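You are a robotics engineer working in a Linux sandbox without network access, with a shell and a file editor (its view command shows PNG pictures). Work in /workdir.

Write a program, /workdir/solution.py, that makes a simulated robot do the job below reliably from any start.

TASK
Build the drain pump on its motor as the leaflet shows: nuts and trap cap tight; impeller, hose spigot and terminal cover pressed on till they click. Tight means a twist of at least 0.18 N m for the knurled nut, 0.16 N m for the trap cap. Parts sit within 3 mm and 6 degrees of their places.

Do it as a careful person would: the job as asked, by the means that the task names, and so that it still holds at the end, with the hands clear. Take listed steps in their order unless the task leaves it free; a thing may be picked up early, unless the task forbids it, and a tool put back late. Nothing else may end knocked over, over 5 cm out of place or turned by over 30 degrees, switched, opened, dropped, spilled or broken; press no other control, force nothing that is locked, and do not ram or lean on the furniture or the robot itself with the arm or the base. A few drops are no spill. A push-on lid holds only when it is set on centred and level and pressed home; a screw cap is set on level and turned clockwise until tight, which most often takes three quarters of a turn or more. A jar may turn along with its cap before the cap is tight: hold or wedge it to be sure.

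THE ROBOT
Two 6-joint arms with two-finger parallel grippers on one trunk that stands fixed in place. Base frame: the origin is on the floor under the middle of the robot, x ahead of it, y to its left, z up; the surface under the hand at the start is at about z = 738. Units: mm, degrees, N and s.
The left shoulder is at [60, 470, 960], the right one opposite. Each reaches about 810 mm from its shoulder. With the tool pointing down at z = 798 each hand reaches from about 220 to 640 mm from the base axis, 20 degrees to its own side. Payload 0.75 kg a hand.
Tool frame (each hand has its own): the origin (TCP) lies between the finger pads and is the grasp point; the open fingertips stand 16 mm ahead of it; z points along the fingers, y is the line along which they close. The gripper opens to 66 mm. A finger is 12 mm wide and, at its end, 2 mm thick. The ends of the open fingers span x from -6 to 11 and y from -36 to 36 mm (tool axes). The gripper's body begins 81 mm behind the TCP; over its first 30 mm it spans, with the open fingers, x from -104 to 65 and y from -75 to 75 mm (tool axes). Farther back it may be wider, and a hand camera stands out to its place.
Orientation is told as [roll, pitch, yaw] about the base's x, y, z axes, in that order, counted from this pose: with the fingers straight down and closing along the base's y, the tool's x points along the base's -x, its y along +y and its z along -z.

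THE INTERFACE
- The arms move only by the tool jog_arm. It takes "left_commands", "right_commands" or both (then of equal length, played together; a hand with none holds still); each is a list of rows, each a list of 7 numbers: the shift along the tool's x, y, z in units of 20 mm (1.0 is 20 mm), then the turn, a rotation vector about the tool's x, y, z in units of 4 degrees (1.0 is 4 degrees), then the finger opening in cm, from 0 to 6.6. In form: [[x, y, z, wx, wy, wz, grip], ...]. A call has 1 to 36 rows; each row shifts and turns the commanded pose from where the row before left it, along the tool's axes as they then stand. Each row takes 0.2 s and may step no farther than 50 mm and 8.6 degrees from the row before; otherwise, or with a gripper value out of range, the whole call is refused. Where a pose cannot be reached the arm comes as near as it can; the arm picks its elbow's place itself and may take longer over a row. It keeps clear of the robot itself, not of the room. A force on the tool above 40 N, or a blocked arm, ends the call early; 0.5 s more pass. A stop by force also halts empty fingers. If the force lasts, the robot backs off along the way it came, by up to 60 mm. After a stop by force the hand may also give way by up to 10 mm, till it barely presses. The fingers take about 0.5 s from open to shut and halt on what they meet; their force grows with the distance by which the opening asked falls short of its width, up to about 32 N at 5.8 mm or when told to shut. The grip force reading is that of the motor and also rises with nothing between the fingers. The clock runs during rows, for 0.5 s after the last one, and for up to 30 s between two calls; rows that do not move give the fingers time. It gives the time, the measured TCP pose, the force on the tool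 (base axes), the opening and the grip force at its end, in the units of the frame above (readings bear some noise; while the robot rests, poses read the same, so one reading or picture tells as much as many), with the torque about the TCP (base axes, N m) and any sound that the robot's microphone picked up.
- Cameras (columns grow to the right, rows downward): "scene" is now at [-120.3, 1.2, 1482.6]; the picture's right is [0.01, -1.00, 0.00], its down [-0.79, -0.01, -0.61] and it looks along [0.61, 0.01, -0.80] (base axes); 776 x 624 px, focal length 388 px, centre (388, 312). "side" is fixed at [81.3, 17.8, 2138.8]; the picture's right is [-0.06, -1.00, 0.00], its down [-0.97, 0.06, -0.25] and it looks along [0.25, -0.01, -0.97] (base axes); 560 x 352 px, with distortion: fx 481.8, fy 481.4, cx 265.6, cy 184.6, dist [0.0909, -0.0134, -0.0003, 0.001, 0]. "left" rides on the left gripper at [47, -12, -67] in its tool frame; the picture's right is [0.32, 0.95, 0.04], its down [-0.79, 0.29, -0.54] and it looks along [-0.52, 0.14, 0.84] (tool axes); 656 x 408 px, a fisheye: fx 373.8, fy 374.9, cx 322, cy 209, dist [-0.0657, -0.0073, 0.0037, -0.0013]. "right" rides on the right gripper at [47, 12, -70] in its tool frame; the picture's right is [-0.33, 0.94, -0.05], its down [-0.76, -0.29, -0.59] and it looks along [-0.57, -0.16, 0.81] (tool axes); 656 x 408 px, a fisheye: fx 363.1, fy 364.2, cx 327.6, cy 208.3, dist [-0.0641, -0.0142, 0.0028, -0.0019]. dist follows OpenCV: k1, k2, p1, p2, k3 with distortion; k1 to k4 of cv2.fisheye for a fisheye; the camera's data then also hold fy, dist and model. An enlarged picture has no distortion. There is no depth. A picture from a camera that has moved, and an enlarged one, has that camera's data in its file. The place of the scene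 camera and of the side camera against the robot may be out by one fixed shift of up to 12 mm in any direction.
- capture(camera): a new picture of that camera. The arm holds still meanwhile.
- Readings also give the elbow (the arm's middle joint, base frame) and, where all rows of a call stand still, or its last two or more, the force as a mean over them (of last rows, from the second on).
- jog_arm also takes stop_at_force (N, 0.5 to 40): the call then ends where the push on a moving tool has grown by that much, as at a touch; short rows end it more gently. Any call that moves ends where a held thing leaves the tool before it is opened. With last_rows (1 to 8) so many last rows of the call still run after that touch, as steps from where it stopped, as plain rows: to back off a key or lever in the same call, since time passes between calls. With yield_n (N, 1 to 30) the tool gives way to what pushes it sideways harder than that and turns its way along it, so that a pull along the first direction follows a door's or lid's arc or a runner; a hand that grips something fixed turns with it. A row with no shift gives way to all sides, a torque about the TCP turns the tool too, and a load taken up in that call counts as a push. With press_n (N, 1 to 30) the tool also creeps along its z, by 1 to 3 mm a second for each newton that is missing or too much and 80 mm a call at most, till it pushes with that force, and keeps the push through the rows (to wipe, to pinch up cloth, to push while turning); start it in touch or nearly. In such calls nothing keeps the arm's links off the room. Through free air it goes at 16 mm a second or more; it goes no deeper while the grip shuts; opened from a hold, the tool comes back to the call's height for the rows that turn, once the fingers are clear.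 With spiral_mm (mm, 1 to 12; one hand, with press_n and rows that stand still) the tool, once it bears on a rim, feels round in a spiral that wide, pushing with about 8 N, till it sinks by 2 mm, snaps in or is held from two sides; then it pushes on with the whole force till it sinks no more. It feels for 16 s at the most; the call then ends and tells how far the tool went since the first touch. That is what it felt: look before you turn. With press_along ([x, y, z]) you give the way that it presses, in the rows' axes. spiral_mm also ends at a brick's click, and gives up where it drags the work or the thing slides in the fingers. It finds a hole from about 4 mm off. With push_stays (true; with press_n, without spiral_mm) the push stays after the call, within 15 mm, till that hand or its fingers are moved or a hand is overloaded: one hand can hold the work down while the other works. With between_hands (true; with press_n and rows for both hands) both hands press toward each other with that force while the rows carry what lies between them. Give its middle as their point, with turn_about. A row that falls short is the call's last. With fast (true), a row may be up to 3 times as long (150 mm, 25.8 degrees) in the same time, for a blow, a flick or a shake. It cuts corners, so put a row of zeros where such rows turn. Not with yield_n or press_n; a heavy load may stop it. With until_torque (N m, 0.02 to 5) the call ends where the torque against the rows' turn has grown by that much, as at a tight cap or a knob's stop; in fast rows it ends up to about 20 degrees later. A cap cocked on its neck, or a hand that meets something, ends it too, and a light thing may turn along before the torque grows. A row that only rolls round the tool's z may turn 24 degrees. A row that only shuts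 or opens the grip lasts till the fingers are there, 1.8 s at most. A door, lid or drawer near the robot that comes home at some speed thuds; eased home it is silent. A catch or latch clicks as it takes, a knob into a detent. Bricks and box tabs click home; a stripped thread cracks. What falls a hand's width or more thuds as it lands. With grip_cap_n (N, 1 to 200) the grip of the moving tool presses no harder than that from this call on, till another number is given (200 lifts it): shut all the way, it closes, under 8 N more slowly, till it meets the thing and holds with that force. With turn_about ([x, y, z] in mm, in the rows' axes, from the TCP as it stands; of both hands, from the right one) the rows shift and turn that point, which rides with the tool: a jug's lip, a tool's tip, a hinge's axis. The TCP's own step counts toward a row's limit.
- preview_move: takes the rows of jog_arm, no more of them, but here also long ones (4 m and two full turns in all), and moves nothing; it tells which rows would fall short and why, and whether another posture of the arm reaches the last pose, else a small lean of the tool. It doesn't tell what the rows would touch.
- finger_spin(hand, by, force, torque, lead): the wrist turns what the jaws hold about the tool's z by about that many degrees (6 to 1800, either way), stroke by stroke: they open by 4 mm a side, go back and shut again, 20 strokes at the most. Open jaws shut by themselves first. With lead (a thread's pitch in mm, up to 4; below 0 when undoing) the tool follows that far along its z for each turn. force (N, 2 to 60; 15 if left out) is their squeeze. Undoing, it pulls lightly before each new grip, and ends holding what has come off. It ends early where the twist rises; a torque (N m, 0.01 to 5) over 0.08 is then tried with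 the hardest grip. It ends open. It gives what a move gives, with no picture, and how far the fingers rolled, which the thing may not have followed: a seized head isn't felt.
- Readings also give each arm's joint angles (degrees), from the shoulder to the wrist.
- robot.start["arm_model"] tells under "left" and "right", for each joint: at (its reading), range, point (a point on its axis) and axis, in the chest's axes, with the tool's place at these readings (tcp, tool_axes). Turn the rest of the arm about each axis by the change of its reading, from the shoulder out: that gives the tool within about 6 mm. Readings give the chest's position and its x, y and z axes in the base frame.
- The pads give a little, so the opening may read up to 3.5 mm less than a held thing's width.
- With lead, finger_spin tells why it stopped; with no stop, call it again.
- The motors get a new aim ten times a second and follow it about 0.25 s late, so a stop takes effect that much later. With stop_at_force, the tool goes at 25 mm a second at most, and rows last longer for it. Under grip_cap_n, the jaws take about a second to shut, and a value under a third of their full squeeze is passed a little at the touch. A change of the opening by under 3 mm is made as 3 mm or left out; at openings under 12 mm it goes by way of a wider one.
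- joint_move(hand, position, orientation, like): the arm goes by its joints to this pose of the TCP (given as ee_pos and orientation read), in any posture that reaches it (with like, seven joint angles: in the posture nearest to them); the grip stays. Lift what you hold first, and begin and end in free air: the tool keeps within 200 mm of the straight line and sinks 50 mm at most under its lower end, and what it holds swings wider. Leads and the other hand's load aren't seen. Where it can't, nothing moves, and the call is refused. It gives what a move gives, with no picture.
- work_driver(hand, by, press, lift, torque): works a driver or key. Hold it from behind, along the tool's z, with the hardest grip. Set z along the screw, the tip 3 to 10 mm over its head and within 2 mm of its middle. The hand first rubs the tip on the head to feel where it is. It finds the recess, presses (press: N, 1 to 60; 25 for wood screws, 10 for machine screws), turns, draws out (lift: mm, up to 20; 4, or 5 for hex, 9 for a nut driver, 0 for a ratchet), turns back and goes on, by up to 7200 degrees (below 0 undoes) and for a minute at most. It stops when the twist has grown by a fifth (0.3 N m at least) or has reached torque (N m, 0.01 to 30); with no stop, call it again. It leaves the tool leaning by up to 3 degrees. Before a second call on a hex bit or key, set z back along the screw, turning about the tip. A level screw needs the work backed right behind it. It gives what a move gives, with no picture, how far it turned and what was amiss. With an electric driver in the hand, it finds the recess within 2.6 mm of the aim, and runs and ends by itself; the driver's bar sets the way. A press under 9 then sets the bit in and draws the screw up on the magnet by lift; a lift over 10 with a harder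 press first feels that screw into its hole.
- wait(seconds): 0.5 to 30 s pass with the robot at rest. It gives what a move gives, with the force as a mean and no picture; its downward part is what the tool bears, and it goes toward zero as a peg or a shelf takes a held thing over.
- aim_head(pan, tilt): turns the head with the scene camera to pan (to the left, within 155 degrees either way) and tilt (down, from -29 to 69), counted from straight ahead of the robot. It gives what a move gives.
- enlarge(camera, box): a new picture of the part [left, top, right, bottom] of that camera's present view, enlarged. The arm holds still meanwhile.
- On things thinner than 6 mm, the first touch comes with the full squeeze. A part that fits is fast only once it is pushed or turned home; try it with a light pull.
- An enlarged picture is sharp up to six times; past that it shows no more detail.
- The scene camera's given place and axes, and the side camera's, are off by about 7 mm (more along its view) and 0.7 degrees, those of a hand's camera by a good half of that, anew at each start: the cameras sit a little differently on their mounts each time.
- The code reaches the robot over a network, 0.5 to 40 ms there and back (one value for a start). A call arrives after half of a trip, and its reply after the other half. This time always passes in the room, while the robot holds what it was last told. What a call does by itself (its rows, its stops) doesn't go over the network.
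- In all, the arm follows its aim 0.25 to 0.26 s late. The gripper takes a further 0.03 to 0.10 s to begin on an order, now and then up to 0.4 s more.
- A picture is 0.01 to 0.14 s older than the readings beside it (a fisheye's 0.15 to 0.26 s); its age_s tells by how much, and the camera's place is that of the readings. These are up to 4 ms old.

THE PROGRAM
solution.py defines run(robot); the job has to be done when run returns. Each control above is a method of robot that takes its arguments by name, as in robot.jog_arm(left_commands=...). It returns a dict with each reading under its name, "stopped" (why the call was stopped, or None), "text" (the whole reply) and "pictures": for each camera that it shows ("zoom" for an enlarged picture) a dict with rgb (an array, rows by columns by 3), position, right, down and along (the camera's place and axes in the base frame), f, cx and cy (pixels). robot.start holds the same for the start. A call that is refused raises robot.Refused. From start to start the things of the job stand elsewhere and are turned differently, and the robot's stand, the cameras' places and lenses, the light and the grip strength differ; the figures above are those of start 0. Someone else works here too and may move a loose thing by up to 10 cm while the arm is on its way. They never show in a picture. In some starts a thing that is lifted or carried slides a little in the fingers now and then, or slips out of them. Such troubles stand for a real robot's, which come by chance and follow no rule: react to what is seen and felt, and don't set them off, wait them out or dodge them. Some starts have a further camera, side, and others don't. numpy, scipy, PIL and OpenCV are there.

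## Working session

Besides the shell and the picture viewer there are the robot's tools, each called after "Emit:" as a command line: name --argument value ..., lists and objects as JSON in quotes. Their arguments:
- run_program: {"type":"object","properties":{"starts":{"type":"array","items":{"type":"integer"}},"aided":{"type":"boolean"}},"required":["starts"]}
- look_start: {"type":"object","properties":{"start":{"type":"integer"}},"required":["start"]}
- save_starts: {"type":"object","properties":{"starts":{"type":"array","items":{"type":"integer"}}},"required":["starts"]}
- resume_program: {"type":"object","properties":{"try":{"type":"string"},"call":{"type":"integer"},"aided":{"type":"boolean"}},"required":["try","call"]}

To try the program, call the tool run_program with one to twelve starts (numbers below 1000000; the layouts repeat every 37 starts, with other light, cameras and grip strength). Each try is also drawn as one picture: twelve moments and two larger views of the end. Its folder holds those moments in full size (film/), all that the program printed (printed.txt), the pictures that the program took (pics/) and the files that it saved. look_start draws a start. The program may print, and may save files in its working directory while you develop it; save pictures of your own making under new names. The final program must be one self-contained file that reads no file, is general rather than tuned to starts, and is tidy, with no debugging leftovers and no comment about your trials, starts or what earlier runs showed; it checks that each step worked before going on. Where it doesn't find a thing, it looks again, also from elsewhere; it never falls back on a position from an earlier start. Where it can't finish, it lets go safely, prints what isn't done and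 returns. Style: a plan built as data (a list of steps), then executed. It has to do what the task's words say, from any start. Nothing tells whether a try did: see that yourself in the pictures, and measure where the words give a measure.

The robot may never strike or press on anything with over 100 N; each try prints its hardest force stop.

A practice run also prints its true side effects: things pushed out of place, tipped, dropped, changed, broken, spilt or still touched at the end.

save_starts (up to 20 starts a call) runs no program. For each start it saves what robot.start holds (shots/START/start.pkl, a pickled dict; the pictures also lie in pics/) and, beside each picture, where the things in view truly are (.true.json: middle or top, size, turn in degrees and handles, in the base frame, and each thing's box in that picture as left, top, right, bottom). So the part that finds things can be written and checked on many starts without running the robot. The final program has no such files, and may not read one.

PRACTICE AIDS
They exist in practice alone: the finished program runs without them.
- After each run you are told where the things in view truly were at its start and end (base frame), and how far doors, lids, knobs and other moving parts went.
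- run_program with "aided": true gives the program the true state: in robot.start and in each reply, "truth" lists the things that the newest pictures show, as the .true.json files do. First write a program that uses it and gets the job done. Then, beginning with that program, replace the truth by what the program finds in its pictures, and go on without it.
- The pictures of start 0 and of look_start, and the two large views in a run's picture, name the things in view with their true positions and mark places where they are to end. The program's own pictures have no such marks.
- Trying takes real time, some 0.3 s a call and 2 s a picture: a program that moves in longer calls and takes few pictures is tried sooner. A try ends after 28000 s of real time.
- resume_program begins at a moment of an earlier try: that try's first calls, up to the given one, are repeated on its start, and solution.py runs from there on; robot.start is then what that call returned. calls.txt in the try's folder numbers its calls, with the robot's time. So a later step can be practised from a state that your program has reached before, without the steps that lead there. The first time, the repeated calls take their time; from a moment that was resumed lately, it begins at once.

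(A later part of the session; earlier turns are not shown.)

```bash
cd /workdir && cat src/i_job.py
```

```text
# ---------------------------------------------------------------- the job

# Heights are those of the part's foot in the motor's frame. The part is lined up at `hover`, meets its
# mate at `entry`, is lowered by hand to `lowered` and is then brought to its seat by the finish.
# leans: the angles to the part's axis at which the hand may hold it; yaws: the turns about it, where
# not all will do (a finger has to pass between the impeller's blades).
Step = namedtuple("Step", "part mate site hover entry lowered seat leans finish torque pitch yaws", defaults=(None, 0, 0, None))
PLAN = [
    Step("magnet rotor", "motor", AXIS, 70, 54, 19, 17, (0, 15, 28), None),
    Step("shaft seal", "magnet rotor", AXIS, 92, 72, 56, 50.3, (0, 15), None),
    Step("impeller", "magnet rotor", AXIS, 97, 81, 72.5, 71, (0,), "click"),
    Step("gasket ring", "motor", AXIS, 106, 68, 57.5, 54, (0,), None, yaws=(0, 90, 180, 270)),
    Step("housing", "motor", AXIS, 97, 79, 54.3, 54.3, (0, 15, 28, 40, 50), None),
    *[Step("knurled nut", "motor", stud, 133, 115, 108.3, 102.3, (0,), "screw", 0.18, 1.0) for stud in STUDS],
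    Step("check valve", "housing", OUTLET, 124, 108, 93.5, 92.3, (0, 15, 28), None),
    Step("hose spigot", "housing", OUTLET, 128, 108, 94, 92.3, (0,), "click"),
    Step("coin strainer", "housing", AXIS, 146, 130, 103.3, 102.3, (0, 15, 28), None),
    Step("trap cap", "housing", AXIS, 150, 130, 124.3, 118.3, (0,), "screw", 0.16, 4.0),
    Step("terminal cover", "motor", TERMINALS, 76, 52, 47, 45.7, (0, 12, 20, -12, -20), "click"),
]
STROKE, TRIES, RING_GRIP = 160, 7, Grip(7.3, 58)


class Job:
    def __init__(self, robot):
        self.robot, self.belief = robot, Belief()
        self.bench = Bench(self.belief)
        self.arms = [Arm(robot, self.belief, side) for side in ("left", "right")]
        self.head, self.planner, self.motor = Head(robot, self.belief), Planner(self.bench, self.arms), self.bench.motor
        self.parked, self.ruled_out = set(), []

    # ---- moving about

    def load(self, arm):
        return next((thing for thing in self.bench.things if thing.parent is arm), None)

    def nearer(self, place):
        return min(self.arms, key=lambda arm: norm((place - arm.shoulder)[:2]))

    def park(self, arm):
        if arm not in self.parked:
            arm.follow(self.planner.way(arm, arm.parking, self.load(arm)))
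            self.parked.add(arm)

    def travel(self, arm, target):
        for other in self.arms:
            if other is not arm or arm.adrift:
                self.park(other)
        if arm in self.parked:
            # A stop of either arm leaves the commanded pose unknown.
            arm.home()
            self.parked.remove(arm)
        arm.trim *= 0.4
        arm.follow(self.planner.way(arm, target, self.load(arm)))

    def look_at(self, arm, thing, margin=14):
        model = thing.kind.model
        size = math.hypot(model.radius, model.height / 2) + margin
        return arm.look(thing.middle(), np.clip(math.atan(size / norm(thing.middle() - arm.camera()[:3, 3])) / DEG, 17, 33))

    def calibrate(self, arm):
        """Learns the arm's errors from pictures of its fingers and of the motor."""
        for yaw, back, height, lean in ((0, 110, 210, 10), (-65, 90, 200, 10), (-140, 40, 210, 20), (0, 160, 190, 28), (65, 90, 230, 15), (140, 40, 210, 20)):
            place = self.motor.pose()[:3, 3]
            out = heading(place - arm.shoulder)
            axes = rot(-toward(out + 90 * DEG) * lean * DEG) @ rot(Z * (out + yaw * DEG)) @ FINGERS_DOWN
            self.travel(arm, arm.raised(pose(place - back * toward(out), axes), place[2] + height))
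            if back == 110:
                self.see_fingers(arm)
            self.bench.see(arm, self.look_at(arm, self.motor), self.motor)

    def see_fingers(self, arm):
        view, fingers = arm.look(apply(arm.pose(), PINCH), 33), finger_edges(arm.width)
        view.free[:] = 1
        fit = view.find(fingers, inv(arm.mount()), spread_about(arm.mount(), 4, 0.3))
        log("fingers", fit.support, untwist(arm.mount() @ fit.pose))  # dev
        if fit.support > 0.6:
            self.belief.update(lambda: inv(arm.mount()), arm.keys[2:], fit, 150)

    # ---- looking for things

    def survey(self):
        for arm in self.arms:
            self.park(arm)
        chart = take_stock(self.bench, self.head, self.head.look(), self.ruled_out)
        self.bench.clutter, self.bench.ground = chart.clutter(), chart.ground()

    def look_down(self, place, height=210):
        """Takes stock with the nearer hand's camera from above this place."""
        arm, place = self.nearer(place), np.r_[place[:2], self.bench.top]
        self.travel(arm, arm.raised(pose(place, rot(Z * heading(place - arm.shoulder)) @ FINGERS_DOWN), place[2] + height))
        arm.grip(arm.WIDE)
        before = {thing: thing.pose()[:3, 3] for thing in self.bench.things}
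        take_stock(self.bench, arm, arm.look(place, 33))
        self.ruled_out += [(thing.kind, foot) for thing, foot in before.items() if thing not in self.bench.things]

    def search(self, kinds):
        """Looks over the table with the hand cameras for as long as a thing of these kinds is missing."""
        for place in [(300, 150), (300, -150), (540, -150), (540, 150), (500, 430), (290, 430), (290, -430), (500, -430)]:
            if any(map(self.bench.missing, kinds)):
                self.look_down(np.array([*place, 0]))

    # ---- taking and setting down

    def straddle(self, thing, hold, where):
        """Looks at a thing from just above and lowers the open fingers for a hold on the pose `where()`."""
        arm, kind, grasp = hold.arm, thing.kind, self.planner.grasp(hold)
        width = self.planner.width(kind, hold)
        log("take", kind.name, arm.side, hold.lean, hold.yaw, hold.grip[:])  # dev
        above = Z * max(28.0, thing.cloud()[:, 2].max() + 14 - apply(where() @ grasp, 16 * Z)[2])
        self.travel(arm, arm.raised(shifted(where() @ grasp, above + 8 * Z), 0))
        arm.grip(width + 30)
        view = self.look_at(arm, thing)
        for play in (1.5, 4):
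            thing.loosen((play, play, 0), (0, 0, 1.5 * play))
            if self.bench.see(arm, view, thing):
                break
        else:
            raise Trouble(f"the {kind.name} is not where it was")
        target = where() @ grasp
        near = apply(inv(target), self.bench.obstacles(thing))
        gaps = (12,) if kind.model is GASKET else (18, 12)
        arm.opening = next((min(width + gap, arm.WIDE) for gap in gaps if hand_room(near, width + gap) > 4), min(width + 8, arm.WIDE))
        arm.settle(shifted(target, above - 8 * Z), 1.0)
        if norm((arm.pose() - target)[:3, 3] - above + 8 * Z) > 8:
            raise Trouble(f"the hand does not get to the {kind.name}")
        arm.move(target, 6.0)
        log("  at", untwist(inv(target) @ arm.pose())[:3])  # dev
        arm.settle(target, 0.7 if kind.model is GASKET else 2.0)
        if kind.model is GASKET and tilt(thing.pose()) < 18:
            # The ring's wall rolls away under fingertips that are not right down on the ground.
            arm.press(3)
            arm.relax()
            log("  down", untwist(inv(target) @ arm.pose())[:3])  # dev

    def take(self, thing, hold, offset=np.eye(4)):
        arm, kind, width = hold.arm, thing.kind, self.planner.width(thing.kind, hold)
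        self.straddle(thing, hold, lambda: thing.pose() @ offset)
        arm.grip(width - hold.grip.dent * self.bench.scale if hold.grip.dent else 0, kind.squeeze)
        for _ in range(4):
            log("  width", arm.width, width, arm.reply[arm.side + "_finger_force"])  # dev
            if not hold.grip.dent or arm.width < width - 1.1:
                break
            arm.grip(width + 6, kind.squeeze)
            arm.grip(width - hold.grip.dent * self.bench.scale, kind.squeeze)
        if abs(arm.width + hold.grip.dent + 1 - width) > 5:
            raise Trouble(f"the fingers did not close on the {kind.name}")

    def pick(self, thing, hold, play=1.0):
        """Takes a part and lifts it; False if it had to be put down again."""
        arm, from_table = hold.arm, thing.loose
        self.planner.tried.append(thing.pose() @ self.planner.grasp(hold))
        self.take(thing, hold)
        if from_table:
            thing.origin = arm.pose(), thing.pose()
        held = inv(arm.pose()) @ thing.pose()
        held[1, 3] -= apply(held @ self.planner.grasp(hold), PINCH)[1]
        if hold.grip.dent:
            held = held @ upright((0, 0, 0), hold.yaw * DEG)
        thing.put(arm, arm.pose() @ held, (1.2, 0.5, 1.2), (1.5, 3, 1.5))
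        if hold.grip.aside:
            thing.loosen((3, 1.5, 4), 8)
        elif hold.grip.cant or thing.kind.model is COVER and hold.yaw % 90:
            thing.loosen(2, 6)
        arm.holding = arm.width
        if thing.kind.model is GASKET and from_table and not self.try_hold(arm, thing, play):
            return False
        arm.lift(25, 4.0)
        return True

    def hangs_well(self, arm, thing, play=1.0):
        """Whether the ring has neither swivelled nor ridden up in the fingers, and droops but little."""
        tool, where = thing.origin
        moved = (inv(arm.pose()) @ thing.pose() - inv(tool) @ where)[:3, 3]
        log("  hangs", moved)  # dev
        return (np.abs(moved - 4.5 * Z) < play * np.array([3.0, 3.5, 3.5])).all()

    def try_hold(self, arm, thing, play):
        """Shakes the ring just over the table, and puts it down again unless it hangs well."""
        tool, where = thing.origin
        with contextlib.suppress(Trouble):
            arm.lift(18, 4.0)
            arm.shake(9)
            self.check_load(arm)
            # A wall that is pinched flat clings to the finger afterwards.
            if self.hangs_well(arm, thing, play) and arm.holding > 1.3:
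                return True
        arm.move(shifted(tool, 7 * Z), 4.0)
        arm.grip(arm.width + 12)
        self.bench.rest(thing, where, 5, 4)
        arm.lift(15, 4.0)
        arm.shake()
        return False

    def check_load(self, arm, view=None):
        """Measures how the part sits in the fingers."""
        thing = self.load(arm)
        view = view or self.look_at(arm, thing, 8)
        for play in (1, 4):
            thing.loosen(play * np.array([0.8, 0.2, 0.8]), play * np.array([0.5, 2, 0.5]))
            if self.bench.see(arm, view, thing):
                log("  held", (inv(arm.pose()) @ thing.pose())[:3, 3], (inv(arm.pose()) @ thing.pose())[:3, 2] / DEG)  # dev
                return
        raise Trouble(f"the {thing.kind.name} is not in the hand as it was")

    def tool_for(self, arm, goal, near):
        """The tool pose, close to `near`, that brings the held part to the goal."""
        thing = self.load(arm)
        held = inv(arm.pose()) @ thing.pose()
        if thing.kind.model is GASKET:
            # However it hangs, the ring swings level about the fingertips when it is let go.
            level = turned(near @ held, turn_between((near @ held)[:3, 2], goal[:3, 2]), apply(near, 16 * Z))
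            return shifted(near, (goal - level)[:3, 3])
        r = (inv(goal) @ near @ held)[:3, :3]
        spin = math.atan2(r[1, 0] - r[0, 1], r[0, 0] + r[1, 1])
        if thing.kind.period:
            spin -= wrap(spin, thing.kind.period * DEG)
        tool = goal @ upright((0, 0, 0), spin) @ inv(held)
        return tool if arm.joints_for(shifted(tool, 15 * Z)) is not None else shifted(near, (goal - near @ held)[:3, 3])

    def hop(self, thing, remaining, keep_out=None):
        """Moves a part to a better place on the table."""
        for _ in range(TRIES):
            pick, goal, place = self.planner.first_hop(thing, remaining, keep_out)
            log("hop", thing.kind.name, thing.middle(), goal[:3, 3], goal[:3, 2], place[1:])  # dev
            if self.pick(thing, pick, 1.7):
                break
        else:
            raise Trouble(f"the {thing.kind.name} does not hang well")
        arm, near = pick.arm, goal @ self.planner.grasp(place)
        goal = goal @ upright((0, 0, 0), (place.yaw - pick.yaw) * DEG)
        self.travel(arm, arm.raised(shifted(near, 66 * Z), 0))
        if Chart(self.bench, arm.look(goal[:3, 3], 33), arm.camera()).taken(thing.cloud(goal)):
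            self.planner.tried.append(near)
            raise Trouble(f"something lies where the {thing.kind.name} was to go")
        arm.move(shifted(near, 22 * Z))
        self.check_load(arm)
        target = self.tool_for(arm, goal, near)
        arm.settle(shifted(target, 7 * Z), 1.5)
        arm.move(shifted(target, (2 if thing.kind.model is GASKET else -1.5) * Z), 2.5)
        where = thing.pose()
        where = turned(where, turn_between(where[:3, 2], goal[:3, 2]), thing.middle())
        arm.relax()
        arm.grip(arm.width + 16)
        self.bench.rest(thing, shifted(where, Z * (goal[2, 3] - where[2, 3])), 2.5, 4)
        arm.lift(thing.cloud()[:, 2].max() - arm.pose()[2, 3] + 30)
        if thing.kind.model is GASKET:
            arm.shake()

    # ---- arranging the bench

    def draw(self, pull):
        """Pulls the motor by its post straight toward the shoulder, the only way in which the arm is stiff."""
        arm, goal = pull.hold.arm, pull.stage
        self.take(self.motor, pull.hold, pull.post)
        foot, start = (self.motor.pose() @ pull.post)[:3, 3], apply(arm.pose(), PINCH)
        way = unit((arm.shoulder - foot) * (1, 1, 0))
        try:
            arm.move(shifted(arm.pose(), way * norm((goal @ pull.post)[:3, 3] - foot)), 5.0, 4 * way)
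        except Trouble as trouble:
            print(f"The pull ended early: {trouble}.")
        log("  pulled", apply(arm.pose(), PINCH) - start, (goal @ pull.post)[:3, 3] - foot, arm.reply[arm.side + "_wrist_force"], arm.width, heading(goal[:, 0]) / DEG, heading(self.motor.pose()[:, 0]) / DEG)  # dev
        arm.relax()
        arm.grip(arm.width + 16)
        self.bench.rest(self.motor, shifted(goal, (foot + apply(arm.pose(), PINCH) - start - (goal @ pull.post)[:3, 3]) * (1, 1, 0)), 7, 6)
        arm.lift(75)
        self.survey()
        log("  motor", self.motor.pose()[:3, 3], heading(self.motor.pose()[:, 0]) / DEG)  # dev

    def bring_near(self, steps):
        """Draws the motor within reach for these steps, after moving aside the parts that lie in its way."""
        sites = [step.site for step in steps]
        for _ in range(12):
            if self.planner.shortfall(self.motor.pose(), sites) <= 0:
                return
            pull = self.planner.pull(sites)
            if pull.in_the_way:
                self.set_aside(min(pull.in_the_way, key=lambda thing: norm(thing.middle() - pull.hold.arm.shoulder)), pull.goal, pull.swept)
            else:
                self.draw(pull)
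        raise Trouble("the motor does not come within reach")

    def set_aside(self, thing, motor_pose, swept=()):
        """Moves a part well clear of where the pump is built, if possible within the nearer hand's upright reach."""
< truncated lines 287-372 >
...       self.see_pump(arm, view)
        target = self.tool_for(arm, self.seat(step, height), self.seat(step) @ self.planner.grasp(hold))
        if arm.pose()[2, 3] > target[2, 3] + 10:
            arm.move(target, 5.0)
        arm.settle(target, within, (inv(arm.pose()) @ self.load(arm).pose())[:3, 3])

    def lower(self, step, arm):
        """Lowers the held part with a light push; False if it catches on its mate."""
        thing = self.load(arm)
        target = self.tool_for(arm, self.seat(step, step.lowered), arm.pose())
        if thing.kind.model is GASKET:
            # The ring stays down in any case: on the way back up it could catch under the impeller.
            with contextlib.suppress(Trouble):
                arm.move(target, 2.0)
            log("  lowered", self.gap(step, thing), (arm.pose() - target)[2, 3])  # dev
            return True
        arm.move(target, 2.0)
        for push in (3, 6, 0):
            short = (apply(arm.pose(), PINCH) - apply(target, PINCH))[2] / self.bench.scale
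            log("  lowered", self.gap(step, thing), short)  # dev
            if short < 1.5 or not push:
                return short < 0.5 * min(step.entry - step.lowered, 10) + 0.55 * step.pitch
            arm.press(push)

    def insert(self, step, hold):
        arm = hold.arm
        self.travel(arm, arm.raised(self.seat(step, step.hover + 6) @ self.planner.grasp(hold), 0))
        self.line_up(step, hold, step.hover, 1.2)
        arm.sounds = ""
        for _ in range(6):
            self.line_up(step, hold, step.entry + 4, 0.6)
            if self.lower(step, arm):
                return
            arm.relax()
            arm.move(self.tool_for(arm, self.seat(step, step.entry + 8), arm.pose()), 3.0)
        raise Trouble(f"the {step.part} does not go in")

    def click(self, step, hold, thing):
        """Presses harder and harder until the part is heard to snap."""
        arm = hold.arm
        self.leave(step, thing)
        for push in range(4, 31, 2):
            if "snap" in arm.sounds:
                break
            try:
                arm.press(push)
            except Trouble:
                break
            log("  push", push, apply(inv(self.seat(step)) @ arm.pose(), PINCH), arm.reply[arm.side + "_wrist_force"])  # dev
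        if "snap" not in arm.sounds:
            raise Trouble(f"the {step.part} does not click")

    def screw(self, step, hold, thing):
        """Runs the part down stroke by stroke, then turns it in small steps until the wrist feels it tight."""
        thing.put(self.motor, self.seat(step) @ pose(Z * self.gap(step, thing)[2]), (0.6, 0.6, 1.5), (1.5, 1.5, 0.1))
        arm, idle = hold.arm, []
        for stroke in range(12):
            if stroke or arm.aim[5] > 100 * DEG or tilt(arm.pose()) < 174:
                self.regrip(step, arm, thing)
            arm.press(2)
            free = min(360 * (self.gap(step, thing)[2] - 1.3) / step.pitch, STROKE - arm.aim[5] / DEG)
            if free > 20 and thing.kind.model is NUT:
                arm.roll(free)
                idle.append(arm.torque())
            firm = []
            while arm.aim[5] < (STROKE - 4) * DEG and len(firm) < 14:
                arm.roll(min(3.5 if firm else 14, STROKE - arm.aim[5] / DEG))
                twist_now = arm.torque() - np.median(idle + [0.04, 0.04])
                firm = firm + [twist_now] if twist_now > 0.055 else []
                idle += [] if firm else [arm.torque()]
                if firm: log("  twist", arm.q[5] / DEG, twist_now, apply(inv(self.seat(step)) @ arm.pose(), PINCH))  # dev
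                if len(firm) > 1 and np.mean(firm[-2:]) > step.torque + 0.075:
                    return
        raise Trouble(f"the {step.part} does not get tight")

    def regrip(self, step, arm, thing):
        """Opens the fingers, winds the wrist back and takes the part again, in line with its thread."""
        arm.relax()
        arm.grip(arm.width + 8)
        thing.loosen((0.2, 0.2, 1.5 * step.pitch), (0.5, 0.5, 0))
        for within in (2.5, 1.4):
            view = self.look_at(arm, thing, 45)
            self.see_pump(arm, view)
            if not self.bench.see(arm, view, thing):
                raise Trouble(f"the {step.part} is not on its thread")
            tool = turned(arm.pose(), turn_between(arm.pose()[:3, 2], -Z), apply(arm.pose(), PINCH))
            miss = apply(self.seat(step), Z * (self.gap(step, thing)[2] + thing.kind.pinch.height)) - apply(tool, PINCH)
            log("  regrip", self.gap(step, thing), thing.pose()[:2, 2] / DEG, miss)  # dev
            if norm(miss * (1, 1, 0.55)) > within:
                arm.move(shifted(tool, miss + 3 * Z))
                arm.settle(shifted(tool, miss), 1.0)
            if within > 2:
                arm.roll(-STROKE - arm.aim[5] / DEG)
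        arm.grip(0)
        if abs(arm.width + 1 - thing.kind.pinch.width * self.bench.scale) > 3:
            raise Trouble(f"the fingers did not close on the {step.part}")

    def leave(self, step, thing):
        """Notes that the part now rides on the motor, about on its seat."""
        play = 2.5 if thing.kind.pinch.dent else 1.0
        thing.put(self.motor, self.seat(step) @ upright((0, 0, 0), self.spin(thing)), (play, play, 3), 2)

    def spin(self, thing):
        return heading((inv(self.motor.pose()) @ thing.pose())[:3, 0])

    def let_go(self, step, arm, thing):
        self.leave(step, thing)
        if thing.kind.model is GASKET and arm.width < 6:
            # The hand gives way outward, or the finger inside the ring would rub on the impeller and lift it.
            out = toward(heading((arm.pose() - thing.pose())[:, 3]))
            arm.grip(arm.width + 5.5)
            arm.opening = 12.5
            arm.move(shifted(arm.pose(), 2.5 * out + 4 * Z), 1.2)
            arm.move(arm.raised(shifted(arm.pose(), 10 * out + 32 * Z), 0), 4.0)
        else:
            arm.relax()
            arm.grip(arm.width + 13)
            arm.lift(self.bench.scale * (thing.kind.model.height - thing.kind.pinch.height) + 32, 5.0)

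    def inspect(self, step, arm, thing):
        """Looks at the part from two sides; True if it sits on its seat."""
        seen, intact, fresh = [], [], arm in self.parked
        for yaw in (-40, 50):
            if fresh or seen:
                out = heading(thing.middle() - arm.shoulder) + yaw * DEG * (1 if fresh else np.sign(-arm.q[5]))
                self.travel(arm, arm.raised(pose(thing.middle() - 55 * toward(out), rot(Z * out) @ FINGERS_DOWN), self.crest() + 32))
            arm.grip(arm.WIDE)
            view = self.look_at(arm, thing, 45)
            self.see_pump(arm, view)
            intact.append(thing.kind.model is not GASKET or self.stays(arm, view, self.fitted("impeller")))
            seen.append(self.bench.see(arm, view, thing, 0.5 if thing.kind.model is GASKET else 0.33)
                        or self.bench.see_among(arm, view, thing, self.mishaps(step, thing)))
            log("  seated", seen[-1], self.gap(step, thing), tilt(thing.pose()))  # dev
        if not any(intact):
            raise Trouble("the rotor has come out")
        if not any(seen):
            self.lose(thing)
        gap = self.gap(step, thing)
        return norm(gap[:2]) < (1.9 if thing.kind.model is GASKET else 2.7) and abs(gap[2]) < 2.5 and tilt(thing.pose()) < 5.5

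    def stays(self, arm, view, thing):
        """Whether a fitted part that is free to turn still shows on its seat."""
        seat = self.seat(thing.step)
        return (self.bench.see_among(arm, view, thing, [seat @ upright((0, 0, 0), yaw * DEG) for yaw in range(0, thing.kind.period, 15)])
                and norm(self.gap(thing.step, thing)) < 5)

    def mishaps(self, step, thing):
        """The poses in which a part may have come to rest: on its seat, stuck above it, or propped up at one side."""
        seat, radius = self.seat(step) @ upright((0, 0, 0), self.spin(thing)), thing.kind.model.radius * self.bench.scale
        stuck = [shifted(seat, Z * height) for height in np.arange(0, step.hover - step.seat - 15, 7)]
        return stuck + [turned(seat, toward((yaw - 90) * DEG) * tip * DEG, seat[:3, 3] - radius * toward(yaw * DEG)) for tip in (15, 30) for yaw in YAWS[::3]]

    def lose(self, thing):
        """Looks on the table for a part that does not show on the pump."""
        self.bench.things.remove(thing)
        self.bench.fallen.append(thing.kind)
        self.survey()
        self.search([thing.kind])
        if self.bench.missing(thing.kind):
            self.bench.things.append(thing)
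        raise Trouble(f"the {thing.kind.name} does not show on its seat")

    def crest(self):
        return max(thing.cloud()[:, 2].max() for thing in self.bench.things if self.motor in (thing, thing.parent))

    def mend(self, step, thing):
        """Has another go at a part that is on its mate but not home. Gives the hold."""
        kind = thing.kind
        holds = self.seat_holds(step, RING_GRIP if kind.model is GASKET else None)
        hold = min(holds, key=holds.get)
        arm, own = hold.arm, hold._replace(yaw=hold.yaw - (self.spin(thing) - wrap(self.spin(thing), (kind.period or 1) * DEG)) / DEG)
        log("mend", step.part, self.gap(step, thing), hold.yaw)  # dev
        arm.sounds = ""
        if kind.model is GASKET:
            self.slide_ring(step, hold, thing)
        elif kind.model is SEAL:
            self.straddle(thing, own._replace(grip=Grip(kind.model.height + 9, 2)), thing.pose)
            arm.press(3)
            arm.press(6)
        elif step.finish:
            self.take(thing, own)
            getattr(self, step.finish)(step, hold, thing)
        else:
            self.pick(thing, own)
            self.insert(step, hold)
        return hold

    def slide_ring(self, step, hold, thing):
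        """Takes a ring that is perched on its collar from outside, and slides it until it drops on."""
        def gap():
            return (thing.pose() - self.seat(step))[:3, 3] * (1, 1, 0)

        arm = hold.arm
        self.straddle(thing, hold, lambda: shifted(self.seat(step), gap()))
        arm.grip(self.planner.width(thing.kind, hold) - 5, thing.kind.squeeze)
        goal = target = shifted(self.seat(step) @ self.planner.grasp(hold), 1.5 * Z - 0.6 * unit(gap()))
        for _ in range(3):
            arm.move(target, 1.5)
            target = shifted(target, 0.6 * (apply(goal, PINCH) - apply(arm.pose(), PINCH)))
            log("  slid", apply(inv(self.seat(step)) @ arm.pose(), PINCH) - apply(inv(self.seat(step)) @ goal, PINCH))  # dev

    def fit(self, step):
        """Carries out one step, going on with a part that an earlier attempt left on its mate."""
        if not self.seat_holds(step):
            self.bring_near(PLAN[PLAN.index(step):])
        thing = next((thing for thing in self.bench.things if thing.parent is self.motor and not thing.step), None)
        if thing:
            self.inspect(step, self.nearer(thing.middle()), thing)
        for _ in range(3):
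            if thing and tilt(thing.pose()) > 18:
                self.set_aside(thing, self.motor.pose())
                thing = None
            if thing:
                hold = self.mend(step, thing)
            else:
                self.search([KINDS[step.part]])
                hold = self.fetch(step)
                thing = self.load(hold.arm)
                self.insert(step, hold)
                if step.finish:
                    getattr(self, step.finish)(step, hold, thing)
            self.let_go(step, hold.arm, thing)
            good = self.inspect(step, hold.arm, thing) or step.finish == "click"
            truth_report(self, step)  # dev
            if good:
                thing.step = step
                return
        raise Trouble(f"the {step.part} is not on its seat")

    # ---- getting going, and going on after trouble

    def prepare(self):
        for arm in self.arms:
            arm.home()
            self.parked.add(arm)
        self.survey()
        for arm in self.arms:
            self.calibrate(arm)
        self.search(KINDS.values())

    def arrange(self):
        self.bring_near(PLAN)
        self.make_room(PLAN)

    def stand_down(self):
        """Puts back what is still held, and parks both hands. Gives the places where they were."""
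        places = []
        for arm in [arm for arm in self.arms if arm not in self.parked]:
            places.append(arm.pose()[:3, 3])
            arm.relax()
            thing = self.load(arm)
            if thing and arm.width > arm.holding - 3.5:
                tool, where = thing.origin
                arm.lift(50, 5.0)
                self.travel(arm, shifted(tool, 20 * Z))
                # Rubber cannot be felt in the fingers, so they keep above a ring that may have stayed behind.
                arm.move(shifted(tool, 10 * Z * (thing.kind.model in RUBBER)), 2.5)
                arm.relax()
                self.bench.rest(thing, where, 3, 4)
            elif thing:
                self.bench.things.remove(thing)
            if thing:
                self.bench.fallen.append(thing.kind)
            if arm.opening < arm.width + 3:
                arm.grip(arm.width + 12)
            arm.lift(50, 6.0)
            if 0 < arm.holding < 5:
                arm.shake()
            self.park(arm)
        return places

    def attempt(self, action, *arguments):
        """Does something; after trouble it parks, looks where everything is, and tries again."""
        self.planner.tried.clear()
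        self.ruled_out.clear()
        for failures in range(TRIES):
            try:
                if failures and action != self.stand_down:
                    places = self.stand_down()
                    self.survey()
                    for place in places:
                        self.look_down(place, 170)
                return action(*arguments)
            except (Trouble, self.robot.Refused, ValueError) as trouble:
                print(f"Trouble: {trouble}.")
                log("TROUBLE", trouble if isinstance(trouble, Trouble) else traceback.format_exc(limit=-3)); truth_moves(self)  # dev
        raise Trouble("too many attempts have failed")

    def work(self, plan):
        """Executes the plan. Gives the steps that are not done."""
        left = list(plan)
        try:
            self.attempt(self.prepare)
            checkpoint(self, "p")  # dev
            self.attempt(self.arrange)
            while left:
                checkpoint(self, len(plan) - len(left))  # dev
                self.attempt(self.fit, left[0])
                left.pop(0)
        except Trouble as trouble:
            print(f"Giving up: {trouble}.")
        with contextlib.suppress(Trouble):
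            self.attempt(self.stand_down)
        return left


def run(robot):
    left = Job(robot).work(PLAN)
    print("Not fitted: " + ", ".join(step.part for step in left) if left else "The pump is built.")
```

```bash
cd /workdir && sed -n 284,375p src/i_job.py
```

```text
    def set_aside(self, thing, motor_pose, swept=()):
        """Moves a part well clear of where the pump is built, if possible within the nearer hand's upright reach."""
        shoulder = self.nearer(motor_pose[:3, 3]).shoulder
        ring = [motor_pose[:3, 3] + radius * toward(angle) for radius in (90, 135) for angle in np.arange(0, 6.3, 0.15)]
        self.hop(thing, lambda where: 12 * (norm((where[:3, 3] - shoulder)[:2]) > UPRIGHT_REACH), np.array([*ring, *swept]))

    def make_room(self, steps):
        """Moves the parts that the growing pump would shield from the hands."""
        pump, shielded = [], []
        for step in steps:
            kind = KINDS[step.part]
            for thing in self.bench.things:
                if thing.kind is kind and thing.loose and pump and norm(thing.middle() - self.motor.middle()) < 230:
                    holds = self.planner.holds(kind, thing.pose(), kind.waist, CARRY_LEANS, np.vstack([self.bench.obstacles(thing), *pump]))
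                    if min(holds.values(), default=math.inf) > 7:
                        shielded.append(thing)
            if step.seat + kind.model.height > MOTOR.height:
                pump.append(apply(self.seat(step), kind.model.cloud * self.bench.scale))
        for thing in dict.fromkeys(shielded):
            self.set_aside(thing, self.motor.pose())

    # ---- fetching a part for its seat

    def seat_holds(self, step, grip=None):
        kind = KINDS[step.part]
        seat = self.seat(step)
        obstacles = self.bench.obstacles(*[thing for thing in self.bench.things if not thing.step and thing is not self.motor])
        obstacles = obstacles[(np.hypot(*(obstacles - seat[:3, 3])[:, :2].T) > 34) & (obstacles[:, 2] > seat[2, 3] + kind.pinch.height)]
        return self.planner.holds(kind, seat, grip or kind.pinch, step.leans, obstacles, step.yaws)

    def fitted(self, name):
        return next((thing for thing in self.bench.things if thing.kind.name == name and thing.step), None)

    def seat(self, step, height=None):
        """The pose of the part's foot on its way in, in line with its mate."""
        scale, site, mate = self.bench.scale, np.array([*step.site, 0.0]), self.fitted(step.mate)
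        if mate:
            site = apply(inv(self.motor.pose()) @ mate.pose(), scale * (site + Z * (step.entry - mate.step.seat))) / scale
        return self.motor.pose() @ pose(scale * np.r_[site[:2], step.seat if height is None else height])

    def fetch(self, step):
        """Takes a part for this step in a hold that suits its seat. Gives that hold."""
        kind, goals = KINDS[step.part], self.seat_holds(step)
        if not goals:
            raise Trouble(f"the seat of the {kind.name} is out of reach")

        def ways(thing, where):
            picks = self.planner.holds(kind, where, kind.pinch._replace(cant=0), {hold.lean for hold in goals}, self.bench.obstacles(thing))
            return self.planner.matches(picks, goals, kind.period)

        for _ in range(9):
            loose = [thing for thing in self.bench.things if thing.kind is kind and thing.parent is self.bench]
            if not loose:
                raise Trouble(f"no {kind.name} in sight")
            direct = [(*way, thing) for thing in loose for way in ways(thing, thing.pose())]
            if direct:
                _, pick, place, thing = min(direct, key=lambda way: way[0])
                if self.pick(thing, pick):
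                    return place
            else:
                thing = min(loose, key=lambda thing: min(norm(thing.middle() - hold.arm.shoulder) for hold in goals))
                self.hop(thing, lambda where: min([math.inf] + [way[0] for way in ways(thing, where)]))
        raise Trouble(f"the {kind.name} could not be taken")

    # ---- fitting

    def see_pump(self, arm, view):
        housing = self.fitted("housing")
        if housing:
            housing.loosen((0.4, 0.4, 0.1), (0.1, 0.1, 0.4))
        for play in (0.7, 5):
            self.motor.loosen((play, play, 0), (0, 0, 0.6 * play))
            if any([self.bench.see(arm, view, thing) for thing in (housing, self.motor) if thing]):
                return
        raise Trouble("the motor is not where it was")

    def gap(self, step, thing):
        """Where a part's foot is against its seat."""
        return apply(inv(self.seat(step)), thing.pose()[:3, 3])

    def line_up(self, step, hold, height, within):
        """Looks at the held part and at the pump, and brings the part in line at this height."""
        arm = hold.arm
        view = arm.look(self.seat(step, step.entry)[:3, 3], 33)
        self.check_load(arm, view)
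        if self.load(arm).kind.model is GASKET and height == step.hover and not self.hangs_well(arm, self.load(arm), 1.25):
            raise Trouble(f"the {step.part} has slipped in the fingers")
        self.see_pump(arm, view)
        target = self.tool_for(arm, self.seat(step, height), self.seat(step) @ self.planner.grasp(hold))
        if arm.pose()[2, 3] > target[2, 3] + 10:
            arm.move(target, 5.0)
```

Emit:
run_program --starts '[45,5,11,13,15,16,18]'

```text
start 45: the program ran to its end; ended at 1359 s after 1005 calls; force stops 0; side effects: none; picture: runs/067_start45/film.png
truly, at the start (base frame, mm): pump motor middle [454.0, -77.0, 800.0], turned 14.0 degrees; magnet rotor middle [326.0, 17.0, 777.0], turned -54.0 degrees; shaft seal middle [312.0, -24.0, 754.0]; gasket ring middle [610.0, 303.0, 751.0]; pump housing middle [476.0, 108.0, 782.0], turned -115.0 degrees; check valve middle [232.0, -267.0, 759.0], turned -57.0 degrees; coin strainer middle [618.0, -354.0, 766.0], turned 12.0 degrees; impeller middle [324.0, 423.0, 757.0], turned 105.0 degrees; knurled nut middle [344.0, -293.0, 754.0], turned -7.0 degrees; knurled nut middle [475.0, -410.0, 754.0], turned -30.0 degrees; knurled nut middle [392.0, -518.0, 754.0], turned 166.0 degrees; hose spigot middle [302.0, -383.0, 762.0], turned -90.0 degrees; trap cap middle [471.0, -254.0, 760.0], turned -1.0 degrees; terminal cover middle [575.0, -193.0, 756.0], turned 65.0 degrees; rotor block middle [368.0, 159.0, 756.0], turned -136.0 degrees
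truly, at the end (base frame, mm): pump motor middle [407.0, -149.0, 800.0], turned 30.0 degrees; magnet rotor middle [402.0, -139.0, 792.0], turned -104.0 degrees; shaft seal middle [402.0, -137.0, 801.0]; gasket ring middle [401.0, -138.0, 801.0]; pump housing middle [401.0, -125.0, 833.0], turned 30.0 degrees; check valve middle [432.0, -89.0, 845.0], turned -176.0 degrees; coin strainer middle [402.0, -138.0, 861.0], turned 72.0 degrees; impeller middle [402.0, -139.0, 823.0], turned 70.0 degrees; knurled nut middle [378.0, -190.0, 849.0], turned -18.0 degrees; knurled nut middle [373.0, -91.0, 849.0], turned 27.0 degrees; knurled nut middle [457.0, -144.0, 849.0], turned 48.0 degrees; hose spigot middle [432.0, -89.0, 857.0], turned -4.0 degrees; trap cap middle [402.0, -138.0, 871.0], turned 1.0 degrees; terminal cover middle [435.0, -197.0, 799.0], turned -148.0 degrees
Trouble: the left arm was stopped in row 1 (left hand): the held thing left the tool; the commanded pose is now the measured one.
Trouble: the terminal cover does not go in.
The pump is built.

start 5: the program ran to its end; ended at 1495 s after 1088 calls; force stops 0; side effects: none; picture: runs/067_start5/film.png
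truly, at the start (base frame, mm): pump motor middle [405.0, 19.0, 799.0], turned -175.0 degrees; magnet rotor middle [410.0, 352.0, 772.0], turned -111.0 degrees; shaft seal middle [464.0, 457.0, 747.0]; gasket ring middle [580.0, 373.0, 743.0]; pump housing middle [527.0, 228.0, 778.0], turned 99.0 degrees; check valve middle [353.0, -153.0, 753.0], turned -19.0 degrees; coin strainer middle [583.0, 60.0, 760.0], turned 76.0 degrees; impeller middle [400.0, 264.0, 751.0], turned -174.0 degrees; knurled nut middle [409.0, -311.0, 747.0], turned -40.0 degrees; knurled nut middle [332.0, -286.0, 747.0], turned -165.0 degrees; knurled nut middle [555.0, -202.0, 747.0], turned -127.0 degrees; hose spigot middle [485.0, -200.0, 756.0], turned -147.0 degrees; trap cap middle [275.0, -384.0, 754.0], turned -155.0 degrees; terminal cover middle [539.0, -74.0, 750.0], turned -31.0 degrees; rotor block middle [347.0, 204.0, 750.0], turned -94.0 degrees
truly, at the end (base frame, mm): pump motor middle [329.0, -106.0, 799.0], turned 172.0 degrees; magnet rotor middle [327.0, -119.0, 789.0], turned 116.0 degrees; shaft seal middle [328.0, -120.0, 799.0]; gasket ring middle [328.0, -119.0, 799.0]; pump housing middle [319.0, -130.0, 834.0], turned 172.0 degrees; check valve middle [266.0, -140.0, 848.0], turned -70.0 degrees; coin strainer middle [327.0, -118.0, 865.0], turned 53.0 degrees; impeller middle [327.0, -119.0, 823.0], turned 35.0 degrees; knurled nut middle [319.0, -180.0, 853.0], turned 160.0 degrees; knurled nut middle [383.0, -90.0, 853.0], turned -69.0 degrees; knurled nut middle [282.0, -76.0, 853.0], turned 174.0 degrees; hose spigot middle [267.0, -140.0, 861.0], turned -28.0 degrees; trap cap middle [327.0, -118.0, 876.0], turned -44.0 degrees; terminal cover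 middle [338.0, -45.0, 797.0], turned 172.0 degrees; rotor block middle [347.0, 204.0, 750.0], turned -94.0 degrees
Trouble: the check valve is not where it was.
The pump is built.

start 11: the program ran to its end; ended at 1550 s after 1124 calls; force stops 0; side effects: none; picture: runs/067_start11/film.png
truly, at the start (base frame, mm): pump motor middle [497.0, 7.0, 792.0], turned -15.0 degrees; magnet rotor middle [269.0, 163.0, 765.0], turned -166.0 degrees; shaft seal middle [333.0, 71.0, 739.0]; gasket ring middle [510.0, 427.0, 735.0]; pump housing middle [493.0, 241.0, 771.0], turned 178.0 degrees; check valve middle [324.0, -220.0, 745.0], turned -144.0 degrees; coin strainer middle [347.0, -88.0, 752.0], turned 25.0 degrees; impeller middle [571.0, -221.0, 743.0], turned -168.0 degrees; knurled nut middle [306.0, 150.0, 739.0], turned -115.0 degrees; knurled nut middle [319.0, -138.0, 739.0], turned -96.0 degrees; knurled nut middle [418.0, 466.0, 739.0], turned -78.0 degrees; hose spigot middle [457.0, -321.0, 748.0], turned -89.0 degrees; trap cap middle [414.0, -176.0, 746.0], turned 113.0 degrees; terminal cover middle [498.0, -190.0, 741.0], turned 144.0 degrees; rotor block middle [356.0, 269.0, 741.0], turned -114.0 degrees
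truly, at the end (base frame, mm): pump motor middle [385.0, 129.0, 792.0], turned -24.0 degrees; magnet rotor middle [390.0, 141.0, 782.0], turned -164.0 degrees; shaft seal middle [390.0, 141.0, 792.0]; gasket ring middle [390.0, 142.0, 792.0]; pump housing middle [402.0, 151.0, 829.0], turned -23.0 degrees; check valve middle [457.0, 147.0, 843.0], turned -168.0 degrees; coin strainer middle [391.0, 141.0, 861.0], turned 77.0 degrees; impeller middle [390.0, 141.0, 817.0], turned -164.0 degrees; knurled nut middle [423.0, 86.0, 848.0], turned -93.0 degrees; knurled nut middle [328.0, 129.0, 848.0], turned -118.0 degrees; knurled nut middle [417.0, 199.0, 848.0], turned -131.0 degrees; hose spigot middle [457.0, 146.0, 857.0], turned -58.0 degrees; trap cap middle [391.0, 141.0, 872.0], turned 8.0 degrees; terminal cover middle [359.0, 71.0, 791.0], turned 156.0 degrees; rotor block middle [358.0, 285.0, 741.0], turned -109.0 degrees
Trouble: the shaft seal is not in the hand as it was.
The pump is built.

start 13: the program ran to its end; ended at 1550 s after 1137 calls; force stops 0; side effects: none; picture: runs/067_start13/film.png
truly, at the start (base frame, mm): pump motor middle [469.0, 41.0, 792.0], turned -90.0 degrees; magnet rotor middle [366.0, 414.0, 765.0], turned -29.0 degrees; shaft seal middle [677.0, -326.0, 739.0]; gasket ring middle [469.0, 336.0, 735.0]; pump housing middle [607.0, 229.0, 771.0], turned -70.0 degrees; check valve middle [511.0, -153.0, 745.0], turned -59.0 degrees; coin strainer middle [277.0, -315.0, 752.0], turned -170.0 degrees; impeller middle [438.0, -139.0, 743.0], turned 115.0 degrees; knurled nut middle [363.0, -122.0, 739.0], turned 161.0 degrees; knurled nut middle [365.0, 147.0, 739.0], turned 137.0 degrees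; knurled nut middle [372.0, -334.0, 739.0], turned 131.0 degrees; hose spigot middle [424.0, -245.0, 748.0], turned 145.0 degrees; trap cap middle [612.0, -94.0, 746.0], turned -126.0 degrees; terminal cover middle [453.0, 553.0, 742.0], turned 136.0 degrees; rotor block middle [400.0, 231.0, 763.0], turned -78.0 degrees
truly, at the end (base frame, mm): pump motor middle [376.0, -115.0, 792.0], turned -111.0 degrees; magnet rotor middle [389.0, -119.0, 782.0], turned -50.0 degrees; shaft seal middle [390.0, -118.0, 792.0]; gasket ring middle [388.0, -119.0, 792.0]; pump housing middle [400.0, -129.0, 828.0], turned -110.0 degrees; check valve middle [398.0, -183.0, 842.0], turned -95.0 degrees; coin strainer middle [390.0, -119.0, 860.0], turned -85.0 degrees; impeller middle [389.0, -119.0, 816.0], turned -155.0 degrees; knurled nut middle [448.0, -142.0, 847.0], turned 175.0 degrees; knurled nut middle [373.0, -58.0, 847.0], turned -31.0 degrees; knurled nut middle [336.0, -155.0, 847.0], turned -157.0 degrees; hose spigot middle [398.0, -184.0, 855.0], turned 42.0 degrees; trap cap middle [389.0, -119.0, 871.0], turned -106.0 degrees; terminal cover middle [318.0, -92.0, 790.0], turned 70.0 degrees; rotor block middle [400.0, 231.0, 763.0], turned -78.0 degrees
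Trouble: the knurled nut is not where it was.
The pump is built.

start 15: the program ran to its end; ended at 1896 s after 1357 calls; force stops 0; side effects: dp block was pushed out of place; picture: runs/067_start15/film.png
truly, at the start (base frame, mm): pump motor middle [496.0, 18.0, 796.0], turned -102.0 degrees; magnet rotor middle [545.0, 297.0, 771.0], turned -55.0 degrees; shaft seal middle [597.0, 310.0, 746.0]; gasket ring middle [406.0, 414.0, 743.0]; pump housing middle [537.0, 180.0, 777.0], turned -3.0 degrees; check valve middle [633.0, 455.0, 752.0], turned -113.0 degrees; coin strainer middle [559.0, -337.0, 759.0], turned 8.0 degrees; impeller middle [352.0, -271.0, 750.0], turned -163.0 degrees; knurled nut middle [562.0, -203.0, 747.0], turned -135.0 degrees; knurled nut middle [338.0, 33.0, 747.0], turned -20.0 degrees; knurled nut middle [630.0, -135.0, 747.0], turned 47.0 degrees; hose spigot middle [352.0, -141.0, 755.0], turned 160.0 degrees; trap cap middle [701.0, -347.0, 753.0], turned 165.0 degrees; terminal cover middle [447.0, -318.0, 749.0], turned 66.0 degrees; rotor block middle [420.0, 239.0, 769.0], turned 37.0 degrees
truly, at the end (base frame, mm): pump motor middle [382.0, -122.0, 796.0], turned -110.0 degrees; magnet rotor middle [393.0, -127.0, 787.0], turned -74.0 degrees; shaft seal middle [395.0, -126.0, 796.0]; gasket ring middle [394.0, -127.0, 797.0]; pump housing middle [404.0, -135.0, 831.0], turned -110.0 degrees; check valve middle [403.0, -187.0, 844.0], turned -134.0 degrees; coin strainer middle [394.0, -125.0, 861.0], turned 107.0 degrees; impeller middle [393.0, -127.0, 820.0], turned -155.0 degrees; knurled nut middle [344.0, -161.0, 849.0], turned 14.0 degrees; knurled nut middle [450.0, -147.0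, 849.0], turned 44.0 degrees; knurled nut middle [378.0, -69.0, 849.0], turned -95.0 degrees; hose spigot middle [403.0, -187.0, 857.0], turned -36.0 degrees; trap cap middle [394.0, -126.0, 871.0], turned -1.0 degrees; terminal cover middle [326.0, -102.0, 795.0], turned -110.0 degrees; rotor block middle [387.0, 214.0, 749.0], turned -143.0 degrees
Trouble: the terminal cover does not go in.
The pump is built.

start 16: the program ran to its end; ended at 1640 s after 1179 calls; force stops 0; side effects: none; picture: runs/067_start16/film.png
truly, at the start (base frame, mm): pump motor middle [550.0, 45.0, 794.0], turned 129.0 degrees; magnet rotor middle [362.0, 377.0, 770.0], turned 168.0 degrees; shaft seal middle [639.0, -260.0, 748.0]; gasket ring middle [519.0, 178.0, 744.0]; pump housing middle [678.0, 262.0, 776.0], turned 143.0 degrees; check valve middle [418.0, -292.0, 753.0], turned 126.0 degrees; coin strainer middle [369.0, -146.0, 759.0], turned -68.0 degrees; impeller middle [445.0, 373.0, 751.0], turned 52.0 degrees; knurled nut middle [376.0, -40.0, 748.0], turned 163.0 degrees; knurled nut middle [345.0, 278.0, 748.0], turned 140.0 degrees; knurled nut middle [562.0, -224.0, 748.0], turned -55.0 degrees; hose spigot middle [670.0, -121.0, 756.0], turned 156.0 degrees; trap cap middle [482.0, -187.0, 754.0], turned -116.0 degrees; terminal cover middle [576.0, -140.0, 750.0], turned 177.0 degrees; rotor block middle [433.0, 235.0, 750.0], turned -68.0 degrees
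truly, at the end (base frame, mm): pump motor middle [404.0, -136.0, 794.0], turned 174.0 degrees; magnet rotor middle [403.0, -148.0, 785.0], turned 69.0 degrees; shaft seal middle [403.0, -149.0, 794.0]; gasket ring middle [403.0, -148.0, 794.0]; pump housing middle [397.0, -160.0, 826.0], turned 174.0 degrees; check valve middle [350.0, -170.0, 838.0], turned -165.0 degrees; coin strainer middle [403.0, -148.0, 854.0], turned -88.0 degrees; impeller middle [403.0, -148.0, 816.0], turned -53.0 degrees; knurled nut middle [361.0, -111.0, 843.0], turned -2.0 degrees; knurled nut middle [452.0, -120.0, 843.0], turned -108.0 degrees; knurled nut middle [398.0, -203.0, 843.0], turned -153.0 degrees; hose spigot middle [350.0, -170.0, 850.0], turned -11.0 degrees; trap cap middle [403.0, -148.0, 864.0], turned -119.0 degrees; terminal cover middle [410.0, -81.0, 793.0], turned -6.0 degrees; rotor block middle [433.0, 235.0, 750.0], turned -68.0 degrees
The pump is built.

start 18: the program ran to its end; ended at 1409 s after 1041 calls; force stops 0; side effects: none; picture: runs/067_start18/film.png
truly, at the start (base frame, mm): pump motor middle [431.0, -33.0, 793.0], turned -89.0 degrees; magnet rotor middle [380.0, 342.0, 769.0], turned 158.0 degrees; shaft seal middle [612.0, -37.0, 746.0]; gasket ring middle [593.0, 290.0, 742.0]; pump housing middle [494.0, 205.0, 774.0], turned 90.0 degrees; check valve middle [439.0, -216.0, 751.0], turned 169.0 degrees; coin strainer middle [289.0, -86.0, 758.0], turned 88.0 degrees; impeller middle [359.0, 273.0, 749.0], turned -64.0 degrees; knurled nut middle [368.0, -164.0, 746.0], turned -23.0 degrees; knurled nut middle [524.0, 82.0, 746.0], turned 16.0 degrees; knurled nut middle [475.0, -197.0, 746.0], turned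 -35.0 degrees; hose spigot middle [298.0, 357.0, 754.0], turned 151.0 degrees; trap cap middle [486.0, -326.0, 752.0], turned 78.0 degrees; terminal cover middle [391.0, -256.0, 748.0], turned -116.0 degrees; rotor block middle [386.0, 164.0, 767.0], turned -141.0 degrees
truly, at the end (base frame, mm): pump motor middle [358.0, -92.0, 793.0], turned -120.0 degrees; magnet rotor middle [369.0, -98.0, 784.0], turned 97.0 degrees; shaft seal middle [370.0, -98.0, 793.0]; gasket ring middle [368.0, -97.0, 793.0]; pump housing middle [376.0, -108.0, 825.0], turned -120.0 degrees; check valve middle [367.0, -155.0, 837.0], turned -171.0 degrees; coin strainer middle [369.0, -96.0, 854.0], turned 89.0 degrees; impeller middle [369.0, -98.0, 815.0], turned 15.0 degrees; knurled nut middle [417.0, -126.0, 842.0], turned 119.0 degrees; knurled nut middle [363.0, -41.0, 842.0], turned -59.0 degrees; knurled nut middle [317.0, -122.0, 842.0], turned -109.0 degrees; hose spigot middle [367.0, -155.0, 850.0], turned 71.0 degrees; trap cap middle [369.0, -97.0, 864.0], turned -69.0 degrees; terminal cover middle [309.0, -64.0, 792.0], turned 59.0 degrees
The pump is built.
```

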